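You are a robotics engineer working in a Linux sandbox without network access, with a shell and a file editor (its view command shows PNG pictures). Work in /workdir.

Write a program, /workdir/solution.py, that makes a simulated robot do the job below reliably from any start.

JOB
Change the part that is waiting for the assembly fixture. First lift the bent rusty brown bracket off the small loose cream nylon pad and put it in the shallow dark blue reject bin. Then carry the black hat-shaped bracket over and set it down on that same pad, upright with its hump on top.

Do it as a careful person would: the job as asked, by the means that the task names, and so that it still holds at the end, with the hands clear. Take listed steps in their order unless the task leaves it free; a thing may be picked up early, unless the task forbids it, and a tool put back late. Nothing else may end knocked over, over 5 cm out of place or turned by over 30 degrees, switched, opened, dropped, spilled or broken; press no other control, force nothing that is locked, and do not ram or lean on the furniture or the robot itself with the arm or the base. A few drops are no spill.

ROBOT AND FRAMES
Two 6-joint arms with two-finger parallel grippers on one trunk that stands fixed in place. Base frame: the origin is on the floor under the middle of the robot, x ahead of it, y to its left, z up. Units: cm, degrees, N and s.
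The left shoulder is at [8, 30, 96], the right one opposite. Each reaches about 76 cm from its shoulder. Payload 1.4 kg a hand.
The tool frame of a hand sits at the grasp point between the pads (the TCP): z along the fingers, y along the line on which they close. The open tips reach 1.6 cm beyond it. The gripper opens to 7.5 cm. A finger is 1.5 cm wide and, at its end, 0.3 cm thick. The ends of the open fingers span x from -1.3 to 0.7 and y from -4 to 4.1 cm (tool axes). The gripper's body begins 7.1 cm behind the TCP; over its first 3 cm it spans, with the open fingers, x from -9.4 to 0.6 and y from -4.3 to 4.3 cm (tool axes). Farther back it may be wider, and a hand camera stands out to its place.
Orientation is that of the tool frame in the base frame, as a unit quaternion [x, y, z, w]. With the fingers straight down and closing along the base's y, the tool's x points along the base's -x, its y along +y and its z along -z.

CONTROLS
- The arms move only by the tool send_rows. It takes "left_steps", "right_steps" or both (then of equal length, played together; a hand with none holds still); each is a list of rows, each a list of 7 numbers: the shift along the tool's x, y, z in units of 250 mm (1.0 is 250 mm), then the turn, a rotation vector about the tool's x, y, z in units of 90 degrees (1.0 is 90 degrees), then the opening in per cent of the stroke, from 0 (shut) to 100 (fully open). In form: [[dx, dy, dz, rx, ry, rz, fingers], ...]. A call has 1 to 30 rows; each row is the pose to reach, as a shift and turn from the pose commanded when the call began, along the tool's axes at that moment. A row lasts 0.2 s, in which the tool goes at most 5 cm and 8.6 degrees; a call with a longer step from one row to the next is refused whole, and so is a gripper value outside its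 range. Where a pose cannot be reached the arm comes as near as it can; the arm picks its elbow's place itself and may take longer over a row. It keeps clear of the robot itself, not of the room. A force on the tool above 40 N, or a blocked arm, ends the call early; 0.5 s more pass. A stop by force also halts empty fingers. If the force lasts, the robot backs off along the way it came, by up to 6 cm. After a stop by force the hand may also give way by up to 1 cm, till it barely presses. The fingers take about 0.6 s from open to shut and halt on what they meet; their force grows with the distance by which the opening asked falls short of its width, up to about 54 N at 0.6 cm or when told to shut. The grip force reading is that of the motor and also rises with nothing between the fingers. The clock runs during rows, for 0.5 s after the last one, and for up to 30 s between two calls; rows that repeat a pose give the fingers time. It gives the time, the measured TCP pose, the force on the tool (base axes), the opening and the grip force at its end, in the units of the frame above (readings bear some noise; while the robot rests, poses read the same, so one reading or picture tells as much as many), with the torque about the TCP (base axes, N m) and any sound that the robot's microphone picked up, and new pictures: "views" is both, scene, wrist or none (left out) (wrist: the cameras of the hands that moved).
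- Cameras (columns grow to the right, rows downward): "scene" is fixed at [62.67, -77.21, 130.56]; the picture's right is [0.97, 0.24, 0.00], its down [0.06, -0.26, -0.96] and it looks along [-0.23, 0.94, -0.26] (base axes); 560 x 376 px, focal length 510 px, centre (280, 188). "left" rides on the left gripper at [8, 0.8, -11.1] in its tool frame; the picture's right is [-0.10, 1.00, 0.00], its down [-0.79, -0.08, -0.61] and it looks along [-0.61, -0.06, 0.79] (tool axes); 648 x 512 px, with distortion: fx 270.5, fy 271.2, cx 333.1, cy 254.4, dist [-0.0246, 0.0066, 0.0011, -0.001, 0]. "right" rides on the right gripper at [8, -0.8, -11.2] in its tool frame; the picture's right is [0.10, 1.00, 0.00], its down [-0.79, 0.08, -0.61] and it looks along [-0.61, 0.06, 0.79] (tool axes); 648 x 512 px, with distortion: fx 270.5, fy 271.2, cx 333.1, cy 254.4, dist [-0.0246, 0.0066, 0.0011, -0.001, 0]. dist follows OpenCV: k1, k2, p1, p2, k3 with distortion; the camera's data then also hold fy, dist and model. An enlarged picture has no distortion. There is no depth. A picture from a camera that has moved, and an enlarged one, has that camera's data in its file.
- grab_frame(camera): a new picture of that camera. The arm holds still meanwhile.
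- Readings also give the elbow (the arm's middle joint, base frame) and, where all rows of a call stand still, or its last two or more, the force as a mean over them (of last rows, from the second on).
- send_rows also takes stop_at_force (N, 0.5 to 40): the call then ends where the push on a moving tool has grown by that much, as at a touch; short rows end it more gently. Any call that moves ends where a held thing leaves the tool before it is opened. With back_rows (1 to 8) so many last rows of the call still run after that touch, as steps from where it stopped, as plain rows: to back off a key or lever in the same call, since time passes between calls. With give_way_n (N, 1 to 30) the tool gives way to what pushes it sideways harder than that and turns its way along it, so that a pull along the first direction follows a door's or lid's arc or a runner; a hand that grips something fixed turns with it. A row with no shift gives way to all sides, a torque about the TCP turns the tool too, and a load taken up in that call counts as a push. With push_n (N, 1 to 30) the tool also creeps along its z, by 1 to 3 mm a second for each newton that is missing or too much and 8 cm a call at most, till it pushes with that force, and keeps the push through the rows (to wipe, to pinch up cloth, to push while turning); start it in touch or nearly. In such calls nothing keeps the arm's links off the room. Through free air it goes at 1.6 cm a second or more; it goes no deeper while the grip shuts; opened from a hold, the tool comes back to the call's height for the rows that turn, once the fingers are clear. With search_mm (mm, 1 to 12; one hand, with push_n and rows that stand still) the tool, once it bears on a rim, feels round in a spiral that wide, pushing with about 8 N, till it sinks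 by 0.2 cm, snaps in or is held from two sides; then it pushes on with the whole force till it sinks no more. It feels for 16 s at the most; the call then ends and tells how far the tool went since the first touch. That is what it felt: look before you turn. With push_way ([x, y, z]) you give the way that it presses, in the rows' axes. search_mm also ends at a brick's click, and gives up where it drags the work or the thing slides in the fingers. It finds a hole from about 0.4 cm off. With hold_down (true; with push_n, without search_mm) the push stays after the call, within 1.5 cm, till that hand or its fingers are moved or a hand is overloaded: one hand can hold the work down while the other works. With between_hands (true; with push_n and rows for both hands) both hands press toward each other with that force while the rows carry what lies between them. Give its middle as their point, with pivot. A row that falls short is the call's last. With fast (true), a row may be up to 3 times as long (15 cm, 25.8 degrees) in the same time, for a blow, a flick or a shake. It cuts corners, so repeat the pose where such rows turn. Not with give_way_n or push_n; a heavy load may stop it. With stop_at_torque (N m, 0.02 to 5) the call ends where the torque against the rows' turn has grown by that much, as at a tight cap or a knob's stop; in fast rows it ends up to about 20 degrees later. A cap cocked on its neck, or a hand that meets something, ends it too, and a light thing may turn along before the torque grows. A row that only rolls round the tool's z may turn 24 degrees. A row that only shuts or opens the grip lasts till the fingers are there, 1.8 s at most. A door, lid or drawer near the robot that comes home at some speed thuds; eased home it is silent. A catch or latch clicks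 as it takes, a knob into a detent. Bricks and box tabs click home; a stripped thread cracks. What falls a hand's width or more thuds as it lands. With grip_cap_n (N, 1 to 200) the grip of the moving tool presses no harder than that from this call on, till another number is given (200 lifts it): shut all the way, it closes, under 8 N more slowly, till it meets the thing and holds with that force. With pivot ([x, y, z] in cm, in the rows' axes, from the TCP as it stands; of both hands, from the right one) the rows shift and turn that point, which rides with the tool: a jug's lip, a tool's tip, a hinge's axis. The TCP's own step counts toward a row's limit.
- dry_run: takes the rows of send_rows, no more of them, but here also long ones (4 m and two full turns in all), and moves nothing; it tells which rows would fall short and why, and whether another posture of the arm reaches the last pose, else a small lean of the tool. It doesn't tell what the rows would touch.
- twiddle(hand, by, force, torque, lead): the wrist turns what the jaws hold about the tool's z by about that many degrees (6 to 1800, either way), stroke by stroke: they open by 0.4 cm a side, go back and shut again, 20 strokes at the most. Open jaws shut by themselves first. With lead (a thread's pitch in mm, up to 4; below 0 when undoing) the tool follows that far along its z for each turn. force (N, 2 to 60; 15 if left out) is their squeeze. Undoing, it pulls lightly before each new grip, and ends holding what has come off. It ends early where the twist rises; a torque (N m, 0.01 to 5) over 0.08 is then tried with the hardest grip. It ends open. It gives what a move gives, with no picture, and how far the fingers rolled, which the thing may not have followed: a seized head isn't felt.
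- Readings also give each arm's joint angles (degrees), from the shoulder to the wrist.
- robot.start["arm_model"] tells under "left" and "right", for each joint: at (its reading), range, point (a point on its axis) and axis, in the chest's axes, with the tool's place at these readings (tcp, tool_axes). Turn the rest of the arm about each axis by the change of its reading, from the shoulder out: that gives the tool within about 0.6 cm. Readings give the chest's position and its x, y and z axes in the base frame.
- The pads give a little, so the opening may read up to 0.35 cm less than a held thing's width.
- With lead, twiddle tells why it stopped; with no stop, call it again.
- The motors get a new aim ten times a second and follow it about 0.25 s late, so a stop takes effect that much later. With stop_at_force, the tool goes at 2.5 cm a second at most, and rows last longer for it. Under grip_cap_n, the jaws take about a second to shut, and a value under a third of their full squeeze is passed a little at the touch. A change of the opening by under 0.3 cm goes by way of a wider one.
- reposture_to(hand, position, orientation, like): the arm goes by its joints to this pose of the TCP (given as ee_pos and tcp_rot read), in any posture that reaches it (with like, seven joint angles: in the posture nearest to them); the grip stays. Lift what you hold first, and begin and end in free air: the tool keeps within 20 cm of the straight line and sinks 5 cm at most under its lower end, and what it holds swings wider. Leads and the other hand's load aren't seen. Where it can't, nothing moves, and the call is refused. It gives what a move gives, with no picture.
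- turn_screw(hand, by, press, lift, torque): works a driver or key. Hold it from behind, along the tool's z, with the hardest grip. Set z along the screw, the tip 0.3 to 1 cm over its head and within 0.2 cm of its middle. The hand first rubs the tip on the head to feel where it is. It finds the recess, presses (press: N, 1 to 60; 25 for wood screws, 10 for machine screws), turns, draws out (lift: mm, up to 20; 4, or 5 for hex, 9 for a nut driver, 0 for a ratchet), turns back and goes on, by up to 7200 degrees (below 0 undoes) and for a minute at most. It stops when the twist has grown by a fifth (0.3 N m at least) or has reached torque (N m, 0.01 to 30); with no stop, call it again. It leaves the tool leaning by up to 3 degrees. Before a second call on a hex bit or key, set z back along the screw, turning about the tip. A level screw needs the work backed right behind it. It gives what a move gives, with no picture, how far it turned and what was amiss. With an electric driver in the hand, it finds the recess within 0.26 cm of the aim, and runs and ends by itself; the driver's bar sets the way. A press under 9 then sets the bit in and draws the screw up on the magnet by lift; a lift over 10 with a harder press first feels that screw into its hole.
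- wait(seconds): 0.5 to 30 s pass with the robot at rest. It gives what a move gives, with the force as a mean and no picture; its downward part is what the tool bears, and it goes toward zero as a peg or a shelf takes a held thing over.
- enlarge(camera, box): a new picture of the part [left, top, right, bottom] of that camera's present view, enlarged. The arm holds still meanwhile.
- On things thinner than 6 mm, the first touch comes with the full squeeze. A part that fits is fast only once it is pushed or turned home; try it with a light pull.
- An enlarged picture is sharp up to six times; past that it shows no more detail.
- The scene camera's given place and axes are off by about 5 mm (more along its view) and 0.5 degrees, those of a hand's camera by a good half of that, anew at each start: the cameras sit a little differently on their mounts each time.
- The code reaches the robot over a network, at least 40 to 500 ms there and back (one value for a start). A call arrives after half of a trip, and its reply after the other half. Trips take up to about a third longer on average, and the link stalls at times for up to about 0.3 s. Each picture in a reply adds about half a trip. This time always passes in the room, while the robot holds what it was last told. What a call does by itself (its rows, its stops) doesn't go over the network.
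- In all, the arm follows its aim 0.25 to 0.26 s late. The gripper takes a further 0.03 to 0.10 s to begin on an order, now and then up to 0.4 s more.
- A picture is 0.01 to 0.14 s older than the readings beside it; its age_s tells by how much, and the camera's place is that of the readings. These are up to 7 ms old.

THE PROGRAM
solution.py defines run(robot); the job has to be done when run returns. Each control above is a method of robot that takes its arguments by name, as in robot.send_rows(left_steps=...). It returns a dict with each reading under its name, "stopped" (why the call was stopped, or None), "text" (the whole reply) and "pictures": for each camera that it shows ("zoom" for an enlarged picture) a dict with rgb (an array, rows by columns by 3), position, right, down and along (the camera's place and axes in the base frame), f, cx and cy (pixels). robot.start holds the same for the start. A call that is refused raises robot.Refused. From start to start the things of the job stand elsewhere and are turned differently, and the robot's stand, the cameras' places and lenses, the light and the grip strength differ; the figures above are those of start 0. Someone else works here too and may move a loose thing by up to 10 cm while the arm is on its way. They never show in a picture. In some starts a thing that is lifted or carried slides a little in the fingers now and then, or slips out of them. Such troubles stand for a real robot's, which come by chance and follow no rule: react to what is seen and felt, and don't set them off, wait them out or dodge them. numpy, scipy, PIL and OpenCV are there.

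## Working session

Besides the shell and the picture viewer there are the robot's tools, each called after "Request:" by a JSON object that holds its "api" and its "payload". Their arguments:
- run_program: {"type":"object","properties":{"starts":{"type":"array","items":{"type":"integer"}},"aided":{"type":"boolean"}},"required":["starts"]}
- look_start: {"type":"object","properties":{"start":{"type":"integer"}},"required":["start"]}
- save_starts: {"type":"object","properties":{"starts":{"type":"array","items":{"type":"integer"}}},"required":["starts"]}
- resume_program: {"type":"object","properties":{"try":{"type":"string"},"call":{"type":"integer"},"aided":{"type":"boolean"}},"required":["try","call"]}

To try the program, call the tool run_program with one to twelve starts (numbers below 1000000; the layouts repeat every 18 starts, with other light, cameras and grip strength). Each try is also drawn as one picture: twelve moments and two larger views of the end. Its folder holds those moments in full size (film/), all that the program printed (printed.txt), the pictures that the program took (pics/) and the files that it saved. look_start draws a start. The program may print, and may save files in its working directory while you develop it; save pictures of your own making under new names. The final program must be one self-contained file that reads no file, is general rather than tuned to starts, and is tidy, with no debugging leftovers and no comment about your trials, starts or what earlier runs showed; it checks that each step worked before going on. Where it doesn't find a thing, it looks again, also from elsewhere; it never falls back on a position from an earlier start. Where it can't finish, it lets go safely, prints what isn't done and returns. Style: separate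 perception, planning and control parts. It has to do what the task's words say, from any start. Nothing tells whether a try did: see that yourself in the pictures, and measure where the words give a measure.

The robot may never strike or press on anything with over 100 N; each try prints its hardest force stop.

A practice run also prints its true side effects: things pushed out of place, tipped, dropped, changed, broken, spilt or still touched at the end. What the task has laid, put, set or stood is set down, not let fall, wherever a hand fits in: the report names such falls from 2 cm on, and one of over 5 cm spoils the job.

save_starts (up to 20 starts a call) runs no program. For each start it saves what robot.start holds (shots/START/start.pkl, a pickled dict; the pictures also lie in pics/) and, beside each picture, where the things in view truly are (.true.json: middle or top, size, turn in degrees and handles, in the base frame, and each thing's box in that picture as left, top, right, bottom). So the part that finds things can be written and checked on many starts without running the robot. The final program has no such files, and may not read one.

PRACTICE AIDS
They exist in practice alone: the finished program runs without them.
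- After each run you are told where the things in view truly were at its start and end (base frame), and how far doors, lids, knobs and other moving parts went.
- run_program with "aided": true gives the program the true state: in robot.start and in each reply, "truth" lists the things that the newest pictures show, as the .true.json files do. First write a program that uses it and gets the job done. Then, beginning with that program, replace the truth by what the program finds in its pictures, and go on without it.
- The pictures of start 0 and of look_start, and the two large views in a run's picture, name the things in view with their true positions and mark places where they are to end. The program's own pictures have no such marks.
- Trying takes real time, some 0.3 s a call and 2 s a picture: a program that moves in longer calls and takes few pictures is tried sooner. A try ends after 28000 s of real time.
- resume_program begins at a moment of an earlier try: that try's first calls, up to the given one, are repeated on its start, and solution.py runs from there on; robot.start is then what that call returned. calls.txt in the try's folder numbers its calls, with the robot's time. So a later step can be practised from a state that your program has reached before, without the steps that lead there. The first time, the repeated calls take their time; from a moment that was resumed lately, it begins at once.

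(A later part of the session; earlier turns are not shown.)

```bash
cd /workdir; cat dev/p7_job.py
```

```text
# ======================================================================================
# The job
# ======================================================================================

class Job:
    ATTEMPTS = 10

    def __init__(self, robot):
        self.bench = Bench()
        self.scene = Camera(robot, "scene")
        self.hands = [Hand(robot, side, self.bench) for side in SIDES]
        self.arms = [hand.arm for hand in self.hands]
        self.hand = self.hands[0]
        self.bin_in_scene = None

    def use(self, hand):
        """Give the work to one hand; the other keeps out of its way."""
        if hand is not self.hand:
            self.hand.go_home()
        self.hand = hand
        return hand

    def note(self, kind, found, camera):
        """Enter where a thing was seen. A hand camera tells a slope less well than the scene camera."""
        propped = kind in (RUSTY, HAT) and level_distance(self.bench.poses.get(PAD, found.pose), found.pose) < 7
        self.bench.poses[kind] = self.bench.grounded(kind, found.pose, 5 if propped or camera is self.scene else 14)
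        if kind is BIN:
            self.bin_in_scene = self.bench.poses[BIN]

    def look_from_above(self, point):
        """Bring a hand camera to where it sees a point of the table; False if none can get there."""
        hands = [self.hand] if self.hand.tool.held else self.hands
        frames, costs = zip(*(viewpoint(hand.arm, self.bench, np.array([*point, TABLE_Z + 1.5])) for hand in hands))
        best = np.argmin(costs)
        if np.isfinite(costs[best]):
            self.use(hands[best]).travel(frames[best])
        return np.isfinite(costs[best])

    def locate(self, kind):
        """Find a thing, from one lookout after another; None stands for the scene camera.

        A doubtful sighting tells where to look next. A thing that was lost has to show in a hand camera,
        where a clear sighting will do if it is at a place where the thing was proven to be.
        """
        bench, lost, hints = self.bench, kind in self.bench.poses, []
        proven = [bench.poses[kind]] if lost else []
        lookouts = [bench.poses[kind][:2, 3], None, bench.poses[BIN][:2, 3]] if lost else [None]
        lookouts += [((bench.back or 56) - 10, y) for y in (-15, -38, 8, 30, -27, -3, 50)]
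        while lookouts:
            point = lookouts.pop(0)
            if point is None and not self.hand.tool.held:
                self.hand.go_home()
            if point is not None and not self.look_from_above(point):
                continue
            camera = self.scene if point is None else self.hand.camera
            found = search(camera, bench, kind)
            if found.support > kind.proof:
                proven.append(found.pose)
            if found.support > min(kind.proof, CLEAR) and near(found, proven) and not (lost and point is None):
                return self.note(kind, found, camera)
            if found.support > kind.proof - 0.25 and not near(found, hints):
                hints.append(found.pose)
                lookouts.insert(0 if point is None else 1, found.pose[:2, 3])
        raise GiveUp(f"no camera finds the {kind.name}")

    def survey(self):
        for hand in self.hands:
            hand.stand_by()
        self.locate(BIN)
        self.locate(RUSTY)
        self.bench.poses[PAD] = pad_under(self.bench.poses[RUSTY])
        self.bench.back = self.bench.poses[PAD][0, 3] + 3
        self.locate(HAT)

    def bin_has_moved(self):
        """Check with the scene camera whether the bin has left its place, and if so note the new one."""
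        known = self.bin_in_scene
        view = self.scene.zoom(known[:3, 3], 1.8 * BIN.shape.radius)
        found = track(view, BIN, known, 1.5, sway=1)
        if not shown(found, CLEAR):
            elsewhere = identify(view, BIN, known[:3, 3], BIN.rests)
            found = elsewhere if shown(elsewhere, found.support + 0.05) else found
        moved = shown(found, 0.45) and level_distance(found.pose, known) > 2
        if moved:
            self.note(BIN, found, self.scene)
        return moved

    def glance(self, kind, reach):
        """Look with the hand camera where a thing should be."""
        camera, known = self.hand.camera, self.bench.poses[kind]
        view = camera.grab() if kind is BIN else camera.zoom((known[:3, 3] + self.hand.tool.frame[:3, 3]) / 2, 10)
        return track(view, kind, known, reach, camera.blockers() + self.bench.blockers(kind))

    def sight(self, kind, reach):
        """Bring the hand and a thing near it into agreement; False if its camera doesn't show the thing."""
        found = self.glance(kind, reach)
        frame = self.hand.tool.align(found.pose, self.bench.poses[kind]) if shown(found, CLEAR) else None
        if frame is not None:
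            self.bench.poses[kind] = frame
        return frame is not None

    def pick(self, part, target):
        """Take a part up, looking at it anew at each stage of the way down."""
        hand, bench = self.hand, self.bench

        def look(reach):
            if not self.sight(part, reach) and view_room(bench, hand.tool.frame, bench.poses[part][:3, 3]) > 0.5:
                raise Setback(f"the {part.name} is not where it was")

        def choose():
            best = choose_grasp(hand.arm, bench, part, target)
            if best is None:
                raise Setback(f"the {hand.tool.side} hand has no grasp on the {part.name}")
            hand.opening = max(best.opening, OPENING)
            return best

        def above(height):
            return hand.arm.within_reach(backed_off(bench.poses[part] @ grasp.frame, height))

        def approach():
            if bench.in_bin(bench.poses[part]):
                hand.travel(raised(above(HOVER), BIN_HEIGHT - 2))
                self.sight(BIN, 3.5)
                hand.settle(above(HOVER), 0.5, 0.8)
            else:
                hand.travel(above(HOVER))
            look(4.0)

        grasp = choose()
        approach()
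        grasp = choose()
        if not hand.is_at(above(HOVER), 2.5, 20):
            approach()
        hand.settle(above(HOVER - 1), 1.0, 2.0)
        hand.opening = grasp.opening
        hand.settle(above(2.9), 0.5, 0.8)
        look(2.0)
        hand.settle(above(2.4), 0.3, 1.2)
        for _ in range(3):
            hand.settle(above(0), 0.2, 0.15)
            look(1.5)
            along, across, up = grasp_error(hand.tool.frame, above(0))
            if along < 0.7 and across < 0.4 and up < 0.3:
                hand.seize(part, grasp)
                hand.lift(CARRY)
                hand.check_hold()
                return
            if max(along, across, up) > 1.2:
                break
        hand.arm.snags.append(above(0))
        raise Setback(f"the fingers did not get round the {part.name}")

    def aim(self, target):
        goal = choose_goal(self.hand.arm, self.bench, target)
        if not np.isfinite(goal.costs):
            raise Setback(f"the {self.hand.tool.held.name} cannot be set down as it is held")
        return goal

    def tool_at(self, goal, height):
        return raised(placed(self.bench, goal) @ self.hand.tool.grip, height)

    def carry(self, target):
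        """Bring the held part over its target, as low as it can go, and give the goal there."""
        hand, base, height = self.hand, target.base, CARRY
        if base is BIN:
            goal, height = self.aim(target), BIN_HEIGHT + 2.5
            if not self.bench.in_bin(hand.tool.load):
                hand.move(drawn_out(hand.arm, self.bench))
            elif way_room(hand.arm, self.bench, [hand.tool.frame, self.tool_at(goal, 2)]) > 0.8:
                return goal
        for _ in range(4):
            hand.travel(self.tool_at(self.aim(target), height))
            if base is None:
                hand.check_hold()
            elif not self.sight(base, 3.5):
                if base is PAD:
                    raise Setback("the pad is not where it was")
                if self.bin_has_moved():
                    continue
            goal = self.aim(target)
            if hand.is_at(self.tool_at(goal, height), 3.5, 25):
                hand.settle(self.tool_at(goal, height), 0.8, 1.3)
                return goal
        raise Setback(f"the {hand.tool.held.name} did not come over its place")

    def place(self, target):
        """Set the held part down at a target, let go and check that it lies there."""
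        hand, bench, part = self.hand, self.bench, self.hand.tool.held
        goal = self.carry(target)
        if goal.base is BIN and not bench.in_bin(hand.tool.load):
            hand.settle(self.tool_at(goal, 7), 0.6, 1.2)
            if self.bin_has_moved():
                raise Setback("the bin has moved")
        hand.settle(self.tool_at(goal, 2), 0.4, 0.9)
        if goal.base is PAD:
            found = self.glance(PAD, 0.6)
            if found.seen > 0.15 and found.support < 0.3:
                raise Setback("the pad is not under the hat bracket")
        elif view_room(bench, hand.tool.frame, hand.tool.load[:3, 3]) > 1.5:
            hand.check_hold()
        if goal.base is not BIN:
            hand.settle(self.tool_at(goal, 1.5), 0.25, 1.5)
        height, leeway = self.tool_at(goal, 0)[2, 3], 0.9 if goal.base is PAD else 2.5
        if not hand.touch_down(height - leeway) or hand.tool.frame[2, 3] > height + 1.3:
            raise Setback(f"the {part.name} did not come to rest where it should")
        hand.let_go()
        hand.lift(BIN_HEIGHT + 2 if goal.base is BIN else HOVER)
        found = self.glance(part, 2.5)
        if not shown(found, CLEAR) and self.look_from_above(bench.poses[part][:2, 3]):
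            found = self.glance(part, 3.5)
        if not shown(found, CLEAR):
            raise Setback(f"the {part.name} does not show where it was set down")
        self.note(part, found, self.hand.camera)

    def recover(self, part):
        """After a setback: get the hand clear and see anew where things are."""
        hand = self.hand
        hand.lift(max(TABLE_Z + 14 - hand.tool.frame[2, 3], 0))
        self.bin_has_moved()
        if hand.tool.held is HAT:
            self.locate(PAD)
        elif hand.tool.held:
            hand.check_hold()
        else:
            hand.open(OPENING)
            self.locate(part)

    def arrived(self, part):
        if self.hand.tool.held:
            return False
        frame = self.bench.poses[part]
        if part is RUSTY:
            return self.bench.in_bin(frame)
        centred = level_distance(frame, self.bench.poses[PAD]) < 1.3
        return centred and tilt(frame) < 1 and lowest(HAT, frame) > TABLE_Z + 1

    def advance(self, part, target):
        """Bring a part to its target, or to a stopover if that takes another hand or grasp; False if there's no way."""
        if self.hand.tool.held:
            self.place(plan_place(self.hand.arm, self.arms, self.bench, target))
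            return True
        plan = plan_pick(self.arms, self.bench, part, target)
        if plan:
            index, first = plan
            self.use(self.hands[index])
            self.pick(part, first)
            self.place(first)
        return bool(plan)

    def bring(self, part, target):
        """Go on until a part has been set down at its target. One that has fallen is taken up again."""
        unsure = False
        for _ in range(self.ATTEMPTS):
            try:
                if unsure:
                    self.recover(part)
                if self.arrived(part) and part not in self.bench.fallen:
                    return
                advanced = self.advance(part, target)
                if unsure and not advanced:
                    break
                unsure = not advanced
            except Setback as setback:
                print(f"Looking again: {setback}.")
                unsure = True
        if not self.arrived(part):
            raise GiveUp(f"the hands cannot get the {part.name} to its place")
        if part in self.bench.fallen:
            print(f"The {part.name} fell into its place and could not be taken up to be set down.")

    def withdraw(self):
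        """Put down what a hand still holds, and get the hands clear."""
        try:
            if self.hand.tool.held:
                self.place(table_target(self.bench, self.hand.tool.held))
            self.hand.go_home()
        except Setback as setback:
            print(f"The hands may not be clear: {setback}.")


def run(robot):
    job = Job(robot)
    to_do = ["the rusty bracket is not in the reject bin", "the hat bracket is not on the pad"]
    try:
        job.survey()
        job.bring(RUSTY, bin_target())
        to_do.pop(0)
        job.bring(HAT, pad_target())
        print("Done: the rusty bracket is in the reject bin and the hat bracket stands on the pad.")
    except (GiveUp, Setback, robot.Refused) as reason:
        print(f"Not done: {' and '.join(to_do)} ({reason}).")
    job.withdraw()
```

```bash
cd /workdir; cat dev/p5_plan.py
```

```text
# ======================================================================================
# Planning
# ======================================================================================

DOWN = pose(np.diag([-1, 1, -1]), 0)
OPENING = 6.4
HOVER, CARRY = 5.5, 3.4
LEAST_SPARE, GOOD_SPARE = 0.8, 2.5
LEAST_ROOM, GOOD_ROOM = 0.0, 3.0
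STOPOVER_COST, BLIND_COST, SNAG_COST = 2.0, 3.0, 2.0
CLEAREST_SIGHT = unit(np.array([-0.25, 0.0, 1.0]))

# A grasp is the tool's pose in the bracket's frame, with the fingers' gap on the bracket and their opening before.
# A target is a set of poses for a bracket, each with its cost, in the frame of the thing that is its base
# (None: in the base frame).
Grasp = namedtuple("Grasp", "frame cost gap opening parts", defaults=(BRACKET_WIDTH, OPENING, (RUSTY, HAT)))
Target = namedtuple("Target", "base poses costs")


def attitude(heading, lean):
    """The tool's orientation with the fingers leaning from straight down toward a heading."""
    return turn("z", heading) @ turn("y", -lean) @ DOWN


def backed_off(tool, height):
    """The tool pose raised within the plane of its fingers."""
    closing = tool[:3, 1]
    return shift(*height * unit((0, 0, 1) - closing * closing[2])) @ tool


def grasp_error(tool, wanted):
    """How far a tool pose is from the wanted one: along the finger pads, across them and above it."""
    miss, closing = (tool - wanted)[:3, 3], wanted[:3, 1]
    return abs(miss @ unit(np.cross(closing, UP))), abs(miss @ closing), miss[2]


class Arm:
    """What an arm can reach, and the tool poses at which it has snagged on something."""

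    def __init__(self, start, tool):
        model = start["arm_model"][tool.side]
        chest = pose(np.transpose(start["chest axes"]), start["chest position"])
        swivel, shoulder, _, elbow, bend, cross, roll = np.array(model["point"])
        wrist = roll + np.multiply(model["axis"][6], (cross - roll) @ model["axis"][6])
        self.tool, self.snags = tool, []
        self.foot = apply(chest, [(*swivel[:2], shoulder[2])])[0]
        self.shoulder = np.linalg.norm((shoulder - swivel)[:2])
        self.upper, self.fore, self.neck = np.linalg.norm([elbow - shoulder, bend - elbow, wrist - bend], axis=1)
        self.wrist = model["tool_axes"] @ (wrist - model["tcp"])
        bent = np.degrees(np.arccos(unit(bend - elbow) @ unit(wrist - bend)))
        self.most_bend = bent + model["range"][4][1] - model["at"][4]
        self.most_roll = model["range"][6][1]

    def heading(self, point):
        return np.degrees(np.arctan2(point[1] - self.foot[1], point[0] - self.foot[0]))

    def spare(self, frames):
        """About how far (cm) each tool pose is from the arm's limits; negative beyond them."""
        frames = self.tool.as_read(frames)
        wrist = apply(frames, [self.wrist])[..., 0, :] - self.foot
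        out = unit(wrist * (1, 1, 0))
        pitch = np.arctan2((frames[..., :3, 2] * out).sum(-1), frames[..., 2, 2]) % (2 * np.pi)
        ahead = (wrist * out).sum(-1) - self.shoulder - self.neck * np.sin(pitch)
        above = wrist[..., 2] - self.neck * np.cos(pitch)
        span = np.hypot(ahead, above)
        fold = np.arccos(np.clip((span ** 2 + self.fore ** 2 - self.upper ** 2) / (2 * span * self.fore), -1, 1))
        least_fold = pitch - np.arctan2(ahead, above) - np.radians(self.most_bend)
        elbow = self.fore * np.sin(np.clip(least_fold, 0, np.pi / 2))
        most_span = sum(np.sqrt(np.maximum(link ** 2 - elbow ** 2, 0)) for link in (self.upper, self.fore))
        facing = (frames[..., :3, 0] * out).sum(-1) * np.cos(pitch) - frames[..., 2, 0] * np.sin(pitch)
        roll = np.degrees(np.arccos(np.clip(facing, -1, 1)))
        return np.min([most_span - span, span - 15, np.degrees(fold - least_fold) / 3,
                       (self.most_roll - roll) / 10], axis=0)

    def within_reach(self, frame):
        """The tool pose, leant outward as far as the arm needs to get there."""
        axis = unit(np.cross(frame[:3, 3] - self.foot, (0, 0, 1)))
        leant = np.repeat(frame[None], 160, axis=0)
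        leans = Rotation.from_rotvec(np.outer(np.arange(160) / 2, axis), degrees=True)
        leant[:, :3, :3] = leans.as_matrix() @ frame[:3, :3]
        return leant[np.minimum(self.spare(leant), LEAST_SPARE).argmax()]


def outline_points(kind):
    low, high = kind.shape.corners.min(0), kind.shape.corners.max(0)
    return np.array(box(np.linspace(low[0], high[0], 5), (low[1], high[1]), (low[2], high[2])))


def hand_room(bench, tools, part, opening):
    """The room round the hand at each tool pose, not counting the part that it handles.

    Near the fingertips, which the hand camera guides, a gap to the table or the pad counts for more.
    """
    points = apply(tools, hand_points(opening))
    weight = np.clip(12 / np.linalg.norm(hand_points(opening)[:, ::2], axis=1), 1, 6)
    ground = points[..., 2] - TABLE_Z
    if PAD in bench.poses:
        ground = np.minimum(ground, bench.distance(PAD, points))
    gaps = [(ground + 0.4) * weight - 0.4]
    gaps += [bench.distance(kind, points) for kind in bench.poses if kind not in (part, PAD)]
    if bench.back is not None:
        gaps.append(bench.fixture_distance(points))
    return np.min(gaps, axis=(0, -1))


def part_room(bench, frames, part):
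    points = apply(frames, outline_points(part))
    return np.min([bench.distance(kind, points) for kind in bench.poses if kind is not part], axis=(0, -1))


def view_room(bench, tools, points):
    """By how much the line from the hand camera to a point clears the bin's walls."""
    return bench.distance(BIN, np.linspace(points, apply(tools, [CAMERA_PLACE])[..., 0, :], 20)).min(0)


def shortfall(value, least, good):
    """A cost that is nil where a value is good, grows below that and is infinite below the least."""
    return np.where(value < least, np.inf, np.square(np.maximum(good - value, 0) / (good - least)))


def reach_costs(arm, tools):
    """The cost of each tool pose for how far it leans and for its nearness to the arm's limits and to snags."""
    costs = 1.2 * shortfall(arm.spare(tools), LEAST_SPARE, GOOD_SPARE) + shortfall(tilt(tools), 122, 160)
    for snag in arm.snags:
        costs += SNAG_COST * ((level_distance(tools, snag) < 3.5) & (tools[..., :3, 0] @ snag[:3, 0] > 0.96))
    return costs


def room_costs(bench, tools, part, opening):
    return 10 * shortfall(hand_room(bench, tools, part, opening), LEAST_ROOM, GOOD_ROOM)


def cheapest(arm, bench, tools, costs, part, opening):
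    """The least total cost among tool poses with costs of their own, and the index of that pose."""
    costs, best = costs + reach_costs(arm, tools), (np.inf, 0)
    order = np.argsort(costs)
    for first in range(0, len(order), 200):
        batch = order[first:first + 200]
        if costs[batch[0]] >= best[0]:
            break
        totals = costs[batch] + room_costs(bench, tools[batch], part, opening)
        best = min(best, (totals.min(), batch[totals.argmin()]))
    return best


def pinch(heading, lean, depth):
    """A tool pose with the fingertips over the origin, their lowest corners at a depth."""
    frame = attitude(0, lean)
    middle, *tips = apply(frame, [(0.1, 0, 1.2), (0.6, 0, 1.6), (-0.7, 0, 1.6)])
    return turn("z", heading) @ shift(-middle[0], 0, depth - min(tip[2] for tip in tips)) @ frame


def spanning_pinch(heading, lean, roll):
    """A pinch on the rusty bracket from the tip of its bent flange to the far shoulder of its hump."""
    corners = apply(turn("y", -roll), RUSTY.shape.corners)
    shoulder = apply(turn("y", -roll), [(-2.16, 0, BRACKET_HEIGHT / 2)])[0]
    middle = (shoulder[0] + corners[:, 0].max()) / 2
    return turn("y", roll) @ shift(middle) @ pinch(heading, lean, shoulder[2] - 1.1)


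def bracket_grasps():
    """Ways to hold a bracket, whichever way up it lies."""
    grasps, over = [], turn("x", 180)
    for along, across in ((0, 90), (180, -90)):
        # Upright: across its width, by the walls of its hump, or spanning, which lets the hand lean sideways.
        for lean in range(0, 60, 4):
            steep = 0.02 * max(20 - lean, 0)
            grasps.append(Grasp(pinch(along, lean, -0.8), steep))
            grasps.append(Grasp(pinch(across, lean, -0.3), steep + 0.4, 4.8, 6.2))
            grasps.append(Grasp(spanning_pinch(across, lean, 19), steep + 2.0, 6.5, STROKE, (RUSTY,)))
        for lean in range(12, 56, 8):
            # Propped on something: across its width, less deep.
            grasps.append(Grasp(pinch(along, lean, -0.1), 1.5))
            # Upside down: across its width, or from inside a wall to the tip of its flange.
            grasps += [Grasp(shift(x) @ over @ pinch(along, lean, -0.5), 1.0) for x in (-2.3, 2.3)]
            grasps.append(Grasp(shift(3.3) @ over @ pinch(across, lean, -0.6), 1.0, 2.3, 4.2, (RUSTY,)))
            grasps.append(Grasp(shift(-3.3) @ over @ pinch(across, lean, -0.3), 2.0, 2.2, 4.2))
            # On its edge: by the walls of its hump, or from its top to the sole of a flange.
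            for edge in (turn("x", 90), turn("x", -90)):
                grasps.append(Grasp(shift(z=0.4) @ edge @ pinch(across, lean, 0.9), 1.0, 4.9, OPENING))
                grasps.append(Grasp(shift(-2.3) @ edge @ pinch(along, lean, -0.3), 1.0, BRACKET_HEIGHT, 4.2))
    return grasps


def let_down(kind, spots, costs, rests, height):
    """Poses, with costs, of a bracket at spots of a level surface: on a rest, or on an edge from which it tips there.

    The given costs are by rest and spot.
    """
    slopes = {0: product(range(-36, 37, 12), (-19, -10, 0, 10)), 180: product(range(-24, 25, 12), (-12, 0, 12))}
    poses, totals = [], []
    for rest, cost in zip(rests, np.broadcast_to(costs, (len(rests), len(spots)))):
        able = np.isfinite(cost)
        for across, along in slopes.get(rest, [(0, 0)]):
            poses.append(spots[able] @ resting(kind, turn("x", across) @ turn("y", along) @ turn("x", rest), height))
            totals.append(cost[able] + (across / 30) ** 2 + abs(along) / 15 + (rest != 0))
    return np.concatenate(poses), np.concatenate(totals)


def bin_target():
    """Poses of the rusty bracket on the bin's floor, any way up."""
    empty = Bench()
    empty.poses[BIN] = shift(z=TABLE_Z + BIN_HEIGHT / 2)
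    spots = np.array([shift(x, y) @ turn("z", yaw) for x, y, yaw in
                      box(np.linspace(-5, 5, 11), np.linspace(-10.5, 10.5, 8), range(0, 360, 18))])
    poses, costs = let_down(RUSTY, spots, 0.0, RUSTY.rests, TABLE_Z + BIN_FLOOR)
    costs += 5 * shortfall(part_room(empty, poses, RUSTY), 1.5, GOOD_ROOM + 0.5)
    able = np.isfinite(costs)
    return Target(BIN, inverse(empty.poses[BIN]) @ poses[able], costs[able])


def pad_target():
    """Poses of the hat on the pad. Laid across, it would drop over the pad; along a diagonal it bears best."""
    yaws = np.arange(0, 360, 4)
    skew = np.abs((yaws + 90) % 180 - 90)
    poses = np.array([shift(z=(PAD_HEIGHT + BRACKET_HEIGHT) / 2) @ turn("z", yaw) for yaw in yaws])
    return Target(PAD, poses[skew <= 60], np.square((skew[skew <= 60] - 34) / 22))


GRASPS = bracket_grasps()


def pick_costs(arms, bench, part, frames):
    """The cost of taking a part up at each of its poses, by arm, grasp and pose."""
    table = np.full((len(arms), len(GRASPS), len(frames)), np.inf)
    for (a, arm), (g, grasp) in product(enumerate(arms), enumerate(GRASPS)):
        if part in grasp.parts:
            tools = frames @ grasp.frame
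            table[a, g] = grasp.cost + reach_costs(arm, tools)
            able = np.isfinite(table[a, g])
            if able.any():
                blind = view_room(bench, tools[able], frames[able, :3, 3]) < 0.5
                table[a, g, able] += room_costs(bench, tools[able], part, grasp.opening) + BLIND_COST * blind
    return table


def placed(bench, target):
    return target.poses if target.base is None else bench.poses[target.base] @ target.poses


def onward_costs(arms, bench, part, target, picks):
    """The cost of bringing a part to a target, by arm and grasp, for those that can take it up."""
    table, frames = np.full(picks.shape[:2], np.inf), placed(bench, target)
    for a, g in np.argwhere(np.isfinite(picks).any(-1)):
        table[a, g] = cheapest(arms[a], bench, frames @ GRASPS[g].frame, target.costs, part, GRASPS[g].opening)[0]
    return table


def free_spots(bench, part):
    """Spots on the open table in front of the fixture where a part fits, and their costs; the edge is dearer."""
    xs, ys = bench.back - np.array([17.5, 14, 10]), bench.poses[PAD][1, 3] + np.arange(-24, 25, 2)
    spots = np.array([shift(x, y) @ turn("z", yaw) for x, y, yaw in box(xs, ys, range(0, 360, 15))])
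    spots = spots[bench.bin_outline(spots[:, :3, 3]) > 0]
    spots = spots[part_room(bench, spots @ resting(part, np.eye(4)), part) > 2.5]
    return spots, 0.4 * (spots[:, 0, 3] < xs[1])


def table_target(bench, part):
    return Target(None, *let_down(part, *free_spots(bench, part), part.rests, TABLE_Z))


def stopover(arms, bench, part, target, rests):
    """Poses on the table, each with the cost of taking the part up again there and bringing it to a target."""
    spots, costs = free_spots(bench, part)
    frames = np.concatenate([spots @ resting(part, turn("x", rest)) for rest in rests])
    picks = pick_costs(arms, bench, part, frames)
    onward = (picks + onward_costs(arms, bench, part, target, picks)[..., None]).min((0, 1))
    return Target(None, *let_down(part, spots, STOPOVER_COST + costs + onward.reshape(len(rests), -1), rests, TABLE_Z))


def plan_pick(arms, bench, part, target):
    """Which arm is to take a part, and where it is to bring it first; None if there is no way."""
    picks = pick_costs(arms, bench, part, bench.poses[part][None])

    def option(first):
        totals = (picks[..., 0] + onward_costs(arms, bench, part, first, picks)).min(1)
        return totals.min(), totals.argmin(), first

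    best = option(target)
    if best[0] > picks.min() + STOPOVER_COST:
        rests = part.rests if tilt(bench.poses[part]) > 45 else part.rests[:1]
        best = min(best, option(stopover(arms, bench, part, target, rests)), key=lambda choice: choice[0])
    return best[1:] if np.isfinite(best[0]) else None


def moving_costs(arm, tools):
    """A small cost for turning and shifting the hand, which keeps a choice from changing for nothing."""
    turning = np.linalg.norm(tools[..., :3, :3] - arm.tool.frame[:3, :3], axis=(-2, -1))
    return 0.7 * (np.minimum(turning, 1) + np.minimum(level_distance(tools, arm.tool.frame) / 6, 1) ** 2)


def choose_grasp(arm, bench, part, target):
    """The best grasp for bringing a part to a target; None if there is none."""
    picks = pick_costs([arm], bench, part, bench.poses[part][None])
    costs = picks[0, :, 0] + onward_costs([arm], bench, part, target, picks)[0]
    costs += moving_costs(arm, bench.poses[part] @ np.array([grasp.frame for grasp in GRASPS]))
    return GRASPS[costs.argmin()] if np.isfinite(costs.min()) else None


def release_opening(tool):
    return min(round(tool.gap + 1.5, 1), STROKE)


def choose_goal(arm, bench, target):
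    """The target cut down to its best pose for what the arm holds; the cost is infinite if there is none."""
    tool = arm.tool
    tools = placed(bench, target) @ tool.grip
    costs = target.costs + moving_costs(arm, tools)
    cost, index = cheapest(arm, bench, tools, costs, tool.held, release_opening(tool))
    return Target(target.base, target.poses[index] if np.isfinite(cost) else None, cost)


def plan_place(arm, arms, bench, target):
    """Where an arm is to bring what it holds first: to the target, or to a stopover if it can't get there."""
    if np.isfinite(choose_goal(arm, bench, target).costs):
        return target
    return stopover(arms, bench, arm.tool.held, target, arm.tool.held.rests)


def leg(arm, start, end):
    """Tool poses along a straight line, with heading, roll and lean changing evenly."""
    ends = [np.append(frame[:3, 3], Rotation.from_matrix((frame @ DOWN)[:3, :3]).as_euler("ZXY"))
            for frame in (start, end)]
    distance, angle = separation(start, end)
    steps = np.linspace(*ends, 2 + int(max(distance, angle / 4)))[1:]
    return [arm.within_reach(pose(Rotation.from_euler("ZXY", step[3:]).as_matrix(), step[:3]) @ DOWN) for step in steps]


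def way_room(arm, bench, stations):
    """The least room round the hand and what it holds, on straight legs from station to station."""
    tool = arm.tool
    tools = np.concatenate([leg(arm, a, b) for a, b in zip([stations[0], *stations], stations)])
    room = hand_room(bench, tools, tool.held, round(tool.gap, 1) if tool.held else STROKE).min()
    return min(room, 1.5 * part_room(bench, tools @ inverse(tool.grip), tool.held).min()) if tool.held else room


def route(arm, bench, end):
    """Stations on the way to a pose: up, across and down, no higher than the things between ask for."""
    start, options = arm.tool.frame, []
    for extra, bow in sorted(product((0, 1, *range(2, 17, 2)), (0, 6, 12)), key=sum):
        tops = [raised(frame, max(start[2, 3], end[2, 3]) + extra - frame[2, 3]) for frame in (start, end)]
        stations = [tops[0], *(shift(x=-bow) @ top for top in tops if bow), tops[1]]
        room = way_room(arm, bench, stations)
        if room >= GOOD_ROOM:
            return [*stations, end]
        options.append((room - (extra + bow) / 50, [*stations, end]))
    room, stations = max(options, key=lambda option: option[0])
    return stations if room > 1 else None


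def drawn_out(arm, bench):
    """The tool pose drawn back from the fixture to over the open table, as far as the things there allow."""
    start = arm.tool.frame
    enough = min(way_room(arm, bench, [start]), GOOD_ROOM) - 0.5
    distance = arm.tool.load[0, 3] - (bench.back - bench.DEPTH / 2)
    ends = (shift(x=-step) @ start for step in np.arange(distance, 2, -1))
    return next((end for end in ends if way_room(arm, bench, [start, end, raised(end, BIN_HEIGHT)]) > enough), start)


def home_pose(arm):
    return shift(arm.foot[0] + 18.5, arm.foot[1], TABLE_Z + 15) @ attitude(0, 12)


def viewpoint(arm, bench, point):
    """A tool pose high over the table from which the hand camera sees a point clear of the fingers, and its cost."""
    toward = shift(point[0], point[1], TABLE_Z + 15) @ turn("z", arm.heading(point))
    tools = np.array([arm.within_reach(toward @ shift(x, y) @ attitude(heading, 12))
                      for x, y, heading in box(range(-28, 5, 4), (-7, 0, 7), (-30, 0, 30))])
    sight = apply(inverse(tools), [point])[:, 0] - CAMERA_PLACE
    costs = 40 * (1 - unit(sight) @ CLEAREST_SIGHT) + np.linalg.norm(sight, axis=1) / 20
    costs += shortfall(arm.spare(tools), 0.5, LEAST_SPARE) + shortfall(tilt(tools), 115, 160)
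    costs += shortfall(hand_room(bench, tools, None, STROKE), GOOD_ROOM - 1, GOOD_ROOM + 1)
    costs += level_distance(tools, arm.tool.frame) / 60
    if BIN in bench.poses:
        costs += np.maximum(GOOD_ROOM - view_room(bench, tools, point), 0)
    return tools[costs.argmin()], costs.min()
```

```bash
cd /workdir; cat dev/p4_state.py dev/hooks.py; cat dev/lg.sh dev/sum.sh
```

```text
class Tool:
    """Where a hand is: its readings, corrected by what its camera has shown of their error.

    The error is a drift in position and a twist that stays with the arm while the wrist rolls.
    """

    def __init__(self, start, side):
        model = start["arm_model"][side]
        self.side, self.roll_sense = side, np.sign(np.dot(model["axis"][-1], model["tool_axes"][2]))
        self.twist, self.drift = np.eye(4), np.eye(4)
        self.held, self.grip, self.roll = None, None, 0.0
        self.read(start)

    def read(self, reply):
        rotation = Rotation.from_quat(reply[f"{self.side}_tcp_rot"]).as_matrix()
        self.reading = pose(rotation, reply[f"{self.side}_ee_pos"])
        self.gap = reply[f"{self.side}_finger_gap"]
        roll = self.roll_sense * reply[f"{self.side}_joint angles"][-1]
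        self.twist = turn("z", self.roll - roll) @ self.twist @ turn("z", roll - self.roll)
        self.roll = roll

    @property
    def frame(self):
        return self.drift @ self.reading @ self.twist

    @property
    def load(self):
        """The pose of the held thing; the grip is the tool's pose in that thing's frame."""
        return self.frame @ inverse(self.grip)

    def as_read(self, frames):
        return inverse(self.drift) @ frames @ inverse(self.twist)

    def align(self, seen, known):
        """Correct the hand's pose by a thing seen from it; gives the thing's pose, or None if they don't agree.

        A difference too large for an error of the readings means that the thing has slid. Then only its slope
        and its height tell about the hand.
        """
        relative = inverse(self.frame) @ seen
        upright = swung(self.frame, seen[:3, :3] @ known[2, :3], UP, self.frame[:3, 3])
        slid = raised(upright, known[2, 3] - (upright @ relative)[2, 3])
        for frame, most in ((known @ inverse(relative), (2.5, 10)), (slid, (3.2, 14))):
            if np.less(separation(self.reading, frame), most).all():
                self.twist = pose(self.reading[:3, :3].T @ frame[:3, :3], 0)
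                self.drift = shift(*(frame - self.reading)[:3, 3])
                return frame @ relative
        return None


class Camera:
    """The scene camera, and what it shares with those on the hands."""

    def __init__(self, robot, name):
        self.robot, self.name = robot, name
        self.wide = View(robot.start["pictures"][name])
        self.place = self.wide.frame

    @property
    def frame(self):
        return self.place

    def blockers(self):
        return []

    def view(self, picture):
        return View(picture, self.frame)

    def grab(self):
        return self.view(self.robot.grab_frame(camera=self.name)["pictures"][self.name])

    def zoom(self, point, radius):
        """An enlarged view of what lies within a radius of a point."""
        self.wide.frame = self.frame
        size = self.wide.size
        extent = size * np.clip(2 * radius * self.wide.scale(point) / size.mean(), 1 / 6, 0.95)
        corner = np.clip(self.wide.project(point) - extent / 2, 0, size - extent)
        reply = self.robot.enlarge(camera=self.name, box=[int(v) for v in (*corner, *(corner + extent))])
        return self.view(reply["pictures"]["zoom"])


class HandCamera(Camera):
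    """A camera on a hand; it learns how it sits on its mount from where it sees the fingers."""

    def __init__(self, robot, tool):
        super().__init__(robot, tool.side)
        self.tool = tool
        self.mount = inverse(tool.reading) @ self.place
        self.offsets = []

    @property
    def frame(self):
        error = np.median(self.offsets, axis=0) if self.offsets else np.zeros(3)
        return self.tool.frame @ shift(*-error) @ self.mount

    def blockers(self):
        tool = self.tool
        hand = [(finger_shape(tool.gap, 0.12), tool.frame), (PALM, tool.frame)]
        return hand + [(tool.held.shape, tool.load)] if tool.held else hand

    def view(self, picture):
        self.tool.reading = camera_frame(picture) @ inverse(self.mount)
        fingers_free = not self.tool.held and self.tool.gap > 5.7 and self.tool.frame[2, 3] > TABLE_Z + 3.8
        if fingers_free and "dist" not in picture:
            found = finger_offset(View(picture, self.mount), self.tool.gap)
            if found is not None:
                self.offsets.append(found[:3, 3])
        if self.tool.held:
            self.regauge(View(picture, inverse(self.tool.frame) @ self.frame))
        return super().view(picture)

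    def regauge(self, view):
        """Measure, by a view in the tool frame, how the held thing has slid and swivelled between the pads."""
        kind, before = self.tool.held, inverse(self.tool.grip)
        fingers, down = [(finger_shape(self.tool.gap, 0.12), np.eye(4))], -self.tool.frame[2, :3]

        def fit(start, spread, slack):
            return fit_edges(view, kind.shape, start, spread, kind.cue, fingers, slack)

        free, between_pads = (1, 1, 1, 5, 5, 5), (1, 0.01, 1, 0.1, 10, 0.1)
        found = fit(before, free, 0.15)
        if not shown(found, CERTAIN):
            slid = best_of(fit(displaced(before, np.append(drop * down, (0, angle, 0))), between_pads, 0.3)
                           for drop, angle in product((0, 0.5, 1.0), range(-24, 25, 8)))
            found = fit(slid.pose, free, 0.15)
            found = found if shown(found, CERTAIN) else slid
        if shown(found):
            self.tool.grip = inverse(found.pose)


def box_distance(local, half):
    """Distance of points from a box round the origin; negative inside it."""
    beyond = np.array([np.abs(local[..., axis]) - size for axis, size in enumerate(half)])
    return np.sqrt(np.square(np.maximum(beyond, 0)).sum(0)) + np.minimum(beyond.max(0), 0)


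class Bench:
    """Where the things were last seen. The fixture begins at x = back, a little behind the pad."""

    DEPTH = 22.0
    FIXTURE_TOP = TABLE_Z + 17

    def __init__(self):
        self.poses = {}
        self.handled, self.fallen = set(), set()
        self.back = None

    def local(self, kind, points):
        return apply(inverse(self.poses[kind]), points)

    def bin_outline(self, points):
        """Level distance of points from the bin's mouth; negative inside it."""
        return box_distance(self.local(BIN, points)[..., :2], np.array([BIN_WIDTH, BIN_LENGTH]) / 2 - 1.2) - 1.2

    def in_bin(self, frame):
        return BIN in self.poses and self.bin_outline([frame[:3, 3]])[0] < 0 and frame[2, 3] < TABLE_Z + BIN_HEIGHT - 3

    def area(self, kind):
        """The points of the table where a thing could be."""
        xs = np.arange(26.0, 82) if self.back is None else np.arange(self.back - self.DEPTH - 2, self.back + 4)
        grid = np.array(box(xs, np.arange(-62.0, 72), [TABLE_Z]))
        return grid[self.bin_outline(grid) > 0] if kind in (HAT, PAD) else grid

    def rests(self, kind):
        """The ways a thing may lie: upright, until the robot has had it in hand."""
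        return kind.rests if kind in self.handled else kind.rests[:1]

    def blockers(self, *but):
        return [(BIN_WALLS if kind is BIN else kind.shape, frame) for kind, frame in self.poses.items()
                if kind not in but]

    def grounded(self, kind, frame, within):
        """The pose levelled and set on the nearest surface that can bear the thing there."""
        frame = levelled(kind, frame, within)
        surfaces = [TABLE_Z]
        if kind in (RUSTY, HAT) and self.in_bin(frame):
            surfaces = [TABLE_Z + BIN_FLOOR]
        elif kind in (RUSTY, HAT) and PAD in self.poses and level_distance(frame, self.poses[PAD]) < 3:
            surfaces.append(TABLE_Z + PAD_HEIGHT)
        return resting(kind, frame, min(surfaces, key=lambda height: abs(height - lowest(kind, frame))))

    def distance(self, kind, points):
        """Distance of points from a thing; from the bin, that from its walls and the space under its lip."""
        if kind is not BIN:
            low, high = kind.shape.corners.min(0), kind.shape.corners.max(0)
            return box_distance(self.local(kind, points) - (low + high) / 2, (high - low) / 2)
        outline, above = self.bin_outline(points), points[..., 2] - TABLE_Z - BIN_HEIGHT
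        beside = np.maximum(outline - BIN_LIP, BIN_TAPER * np.minimum(above, 0) / BIN_HEIGHT - 0.4 - outline)
        return np.hypot(np.maximum(beside, 0), np.maximum(above, 0)) + np.minimum(np.maximum(beside, above), 0)

    def fixture_distance(self, points):
        """Distance of points from the fixture, which leaves some room round each small thing."""
        room = np.maximum(self.back - points[..., 0], points[..., 2] - self.FIXTURE_TOP)
        for kind, frame in self.poses.items():
            if kind is not BIN and not self.in_bin(frame):
                room = np.maximum(room, -box_distance(points[..., :2] - frame[:2, 3], np.array([8, 12])))
        return room


def search(camera, bench, kind):
    """Look for a thing in all that a camera sees of the table; a sighting of only part of it counts for less."""
    view, best, rests = camera.grab(), Sighting(None), bench.rests(kind)
    blockers = camera.blockers() + bench.blockers(kind, PAD)
    for spot in ranked_spots(view, kind, bench.area(kind), rests, blockers)[:5]:
        found = identify(camera.zoom(spot, 1.8 * kind.shape.radius), kind, spot, rests, blockers)
        found = found._replace(support=found.support * min(0.4 + 0.75 * found.seen, 1))
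        if found.support > best.support and abs(lowest(kind, found.pose) - TABLE_Z) < 3.5:
            best = found
        if best.support > min(kind.proof + 0.15, CERTAIN):
            break
    return best


def pad_under(rusty):
    """Where the pad is while the rusty bracket sits astride it."""
    yaw = np.degrees(np.arctan2(rusty[1, 0], rusty[0, 0]))
    return resting(PAD, shift(*rusty[:3, 3]) @ turn("z", yaw) @ shift(x=0.2) @ turn("z", 90))


# ---- development hooks ----
import pickle, time, traceback, os
np.set_printoptions(suppress=True, linewidth=200)
_tr=[None]; _tools={}; _n=[0]; _t=[0]; _p=[0]
def _log(*a):
    with open('log.txt','a') as f: print(f'[{_n[0]} {_t[0]:.0f}s]',*a,file=f)
def _hl(T):
    e=Rotation.from_matrix((T@DOWN)[:3,:3]).as_euler('ZXY',degrees=True); return f'{T[:3,3].round(1)} h{e[0]:.0f} r{e[1]:.0f} l{-e[2]:.0f}'
def _ob(T):
    return 'None' if T is None else f'{T[:3,3].round(1)} y{np.degrees(np.arctan2(T[1,0],T[0,0])):.0f} t{tilt(T):.0f}'
class _Rec:
    def __init__(s,robot): s._r=robot; s.start=robot.start; s.Refused=robot.Refused
    def __getattr__(s,name):
        def call(**kw):
            _n[0]+=1; r=getattr(s._r,name)(**kw); _t[0]=r.get('t',_t[0]); s.last=r; _tr[0]=r.get('truth')
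            _p[0]+=len(r.get('pictures') or {})
            odd=[k for k in r if 'reach' in k or 'sound' in k or 'hear' in k]
            if odd: _log('   ODD',{k:r[k] for k in odd})
            return r
        return call
_send=Hand.send
def _s(self,frames,**o):
    _tools[self.tool.side]=self.tool; aim=self.tool.drift@frames[-1]@self.tool.twist
    try: return _send(self,frames,**o)
    finally:
        r=self.robot.last; e=offset(frames[-1],self.tool.reading)
        _log('    mv',self.tool.side[0],len(frames),_hl(aim),'err',e[:3].round(1),f'{np.linalg.norm(e[3:]):.0f} gap',self.tool.gap,'F',np.round(r.get(self.tool.side+'_wrist_force',0)),r.get('stopped') or '')
Hand.send=_s
_depth=[0]
def _wrapfit(name):
    fn=globals()[name]
    def w(view,kind,guess,*a,**k):
        _depth[0]+=1
        try: f=fn(view,kind,guess,*a,**k)
        finally: _depth[0]-=1
        if not _depth[0]:
            d=offset(guess,f.pose) if name=='track' else None
            _log('  ',name,kind.name,_ob(f.pose),f's{f.support:.2f} v{f.seen:.2f}','' if d is None else f'd{d[:3].round(1)} {d[3:].round()}')
            with open('fits.pkl','ab') as fh:
                bl=[x for x in a if isinstance(x,list)]
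                pickle.dump(dict(truth=_tr[0],tools={k:dict(reading=t.reading,frame=t.frame,grip=t.grip,held=t.held and t.held.name) for k,t in _tools.items()},n=_n[0],p=_p[0],name=name,kind=kind.name,frame=view.frame,guess=guess,pose=f.pose,support=f.support,seen=f.seen,args=[x for x in a if not isinstance(x,list)],blockers=[(s.solids,p) for s,p in (bl[0] if bl else [])]),fh)
        return f
    globals()[name]=w
_wrapfit('track'); _wrapfit('identify')
_fo=finger_offset
def finger_offset(v,g):
    F=_fo(v,g); _log('   fingers',g,None if F is None else F[:3,3].round(2)); return F
_al=Tool.align
def _a(s,seen,known):
    r=_al(s,seen,known); _log('   align',s.side[0],'FAIL' if r is None else 'same' if np.allclose(r,known,atol=1e-3) else 'SLID','drift',s.drift[:3,3].round(1),'twist',offset(np.eye(4),s.twist)[3:].round()); return r
Tool.align=_a
_cg=choose_grasp
def choose_grasp(arm,b,part,t):
    g=_cg(arm,b,part,t)
    if g: T=b.poses[part]@g.frame; _log('GRASP',part.name,arm.tool.side,_hl(T),f'op{g.opening} c{g.cost:.1f} sp{arm.spare(T):.1f} rm{hand_room(b,T,part,g.opening):.1f}')
    return g
_go=choose_goal
def choose_goal(arm,b,t):
    g=_go(arm,b,t)
    if g.poses is not None: P=placed(b,g); T=P@arm.tool.grip; _log('GOAL',g.base and g.base.name,_hl(T),_ob(P),f'c{g.costs:.1f} sp{arm.spare(T):.1f} rm{hand_room(b,T,arm.tool.held,release_opening(arm.tool)):.1f}')
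    return g
def _si(s,m): Exception.__init__(s,m); _log('SETBACK',m)
Setback.__init__=_si
_rg=HandCamera.regauge
def _r(self,view):
    t=self.tool; g=t.grip; _rg(self,view); d=offset(inverse(g),inverse(t.grip))
    f=fit_edges(view,t.held.shape,inverse(t.grip),(1e-3,)*6,t.held.cue,[(finger_shape(t.gap,.12),np.eye(4))],.05)
    _log('SLIDE' if np.linalg.norm(d[:3])>.3 or np.linalg.norm(d[3:])>5 or g is t.grip else '   hold',d[:3].round(2),d[3:].round(),f's{f.support:.2f} gap',t.gap,'tip',apply(t.grip,[(0.6,0,1.6)])[0].round(2))
    with open('fits.pkl','ab') as fh: pickle.dump(dict(n=_n[0],p=_p[0],name='hold',kind=t.held.name,frame=view.frame,guess=inverse(g),pose=inverse(t.grip),support=f.support,seen=f.seen,args=[t.gap,t.frame],blockers=[(finger_shape(t.gap,.12).solids,np.eye(4))]),fh)
HandCamera.regauge=_r
_run=run
def run(robot):
    try: _run(_Rec(robot)); _log('END')
    except Exception: _log(traceback.format_exc()); raise
# lg.sh START FROM TO : part of the log
d=$(ls -d /workdir/runs/*_start$1 | tail -1); grep -v "  fingers" $d/log.txt | awk -F'[[ ]' -v a=$2 -v b=$3 '$2>=a && $2<=b' | sed -e 's/stopped in row.*/STOP/' -e 's/  */ /g' -e 's/\[ /[/g' -e 's/ \]/]/g' -e 's/\.\([] ]\)/\1/g' -e 's/ bracket//' | cut -c1-130
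# sum.sh START... : key lines of the last run of each start
for s in "$@"; do d=$(ls -d /workdir/runs/*_start$s | tail -1); echo "== $s"; grep -E "SETBACK|SLID|FAIL|Error|ODD|passed its" $d/log.txt | sed -e 's/stopped in row.*/STOP/' | cut -c1-110; done
```

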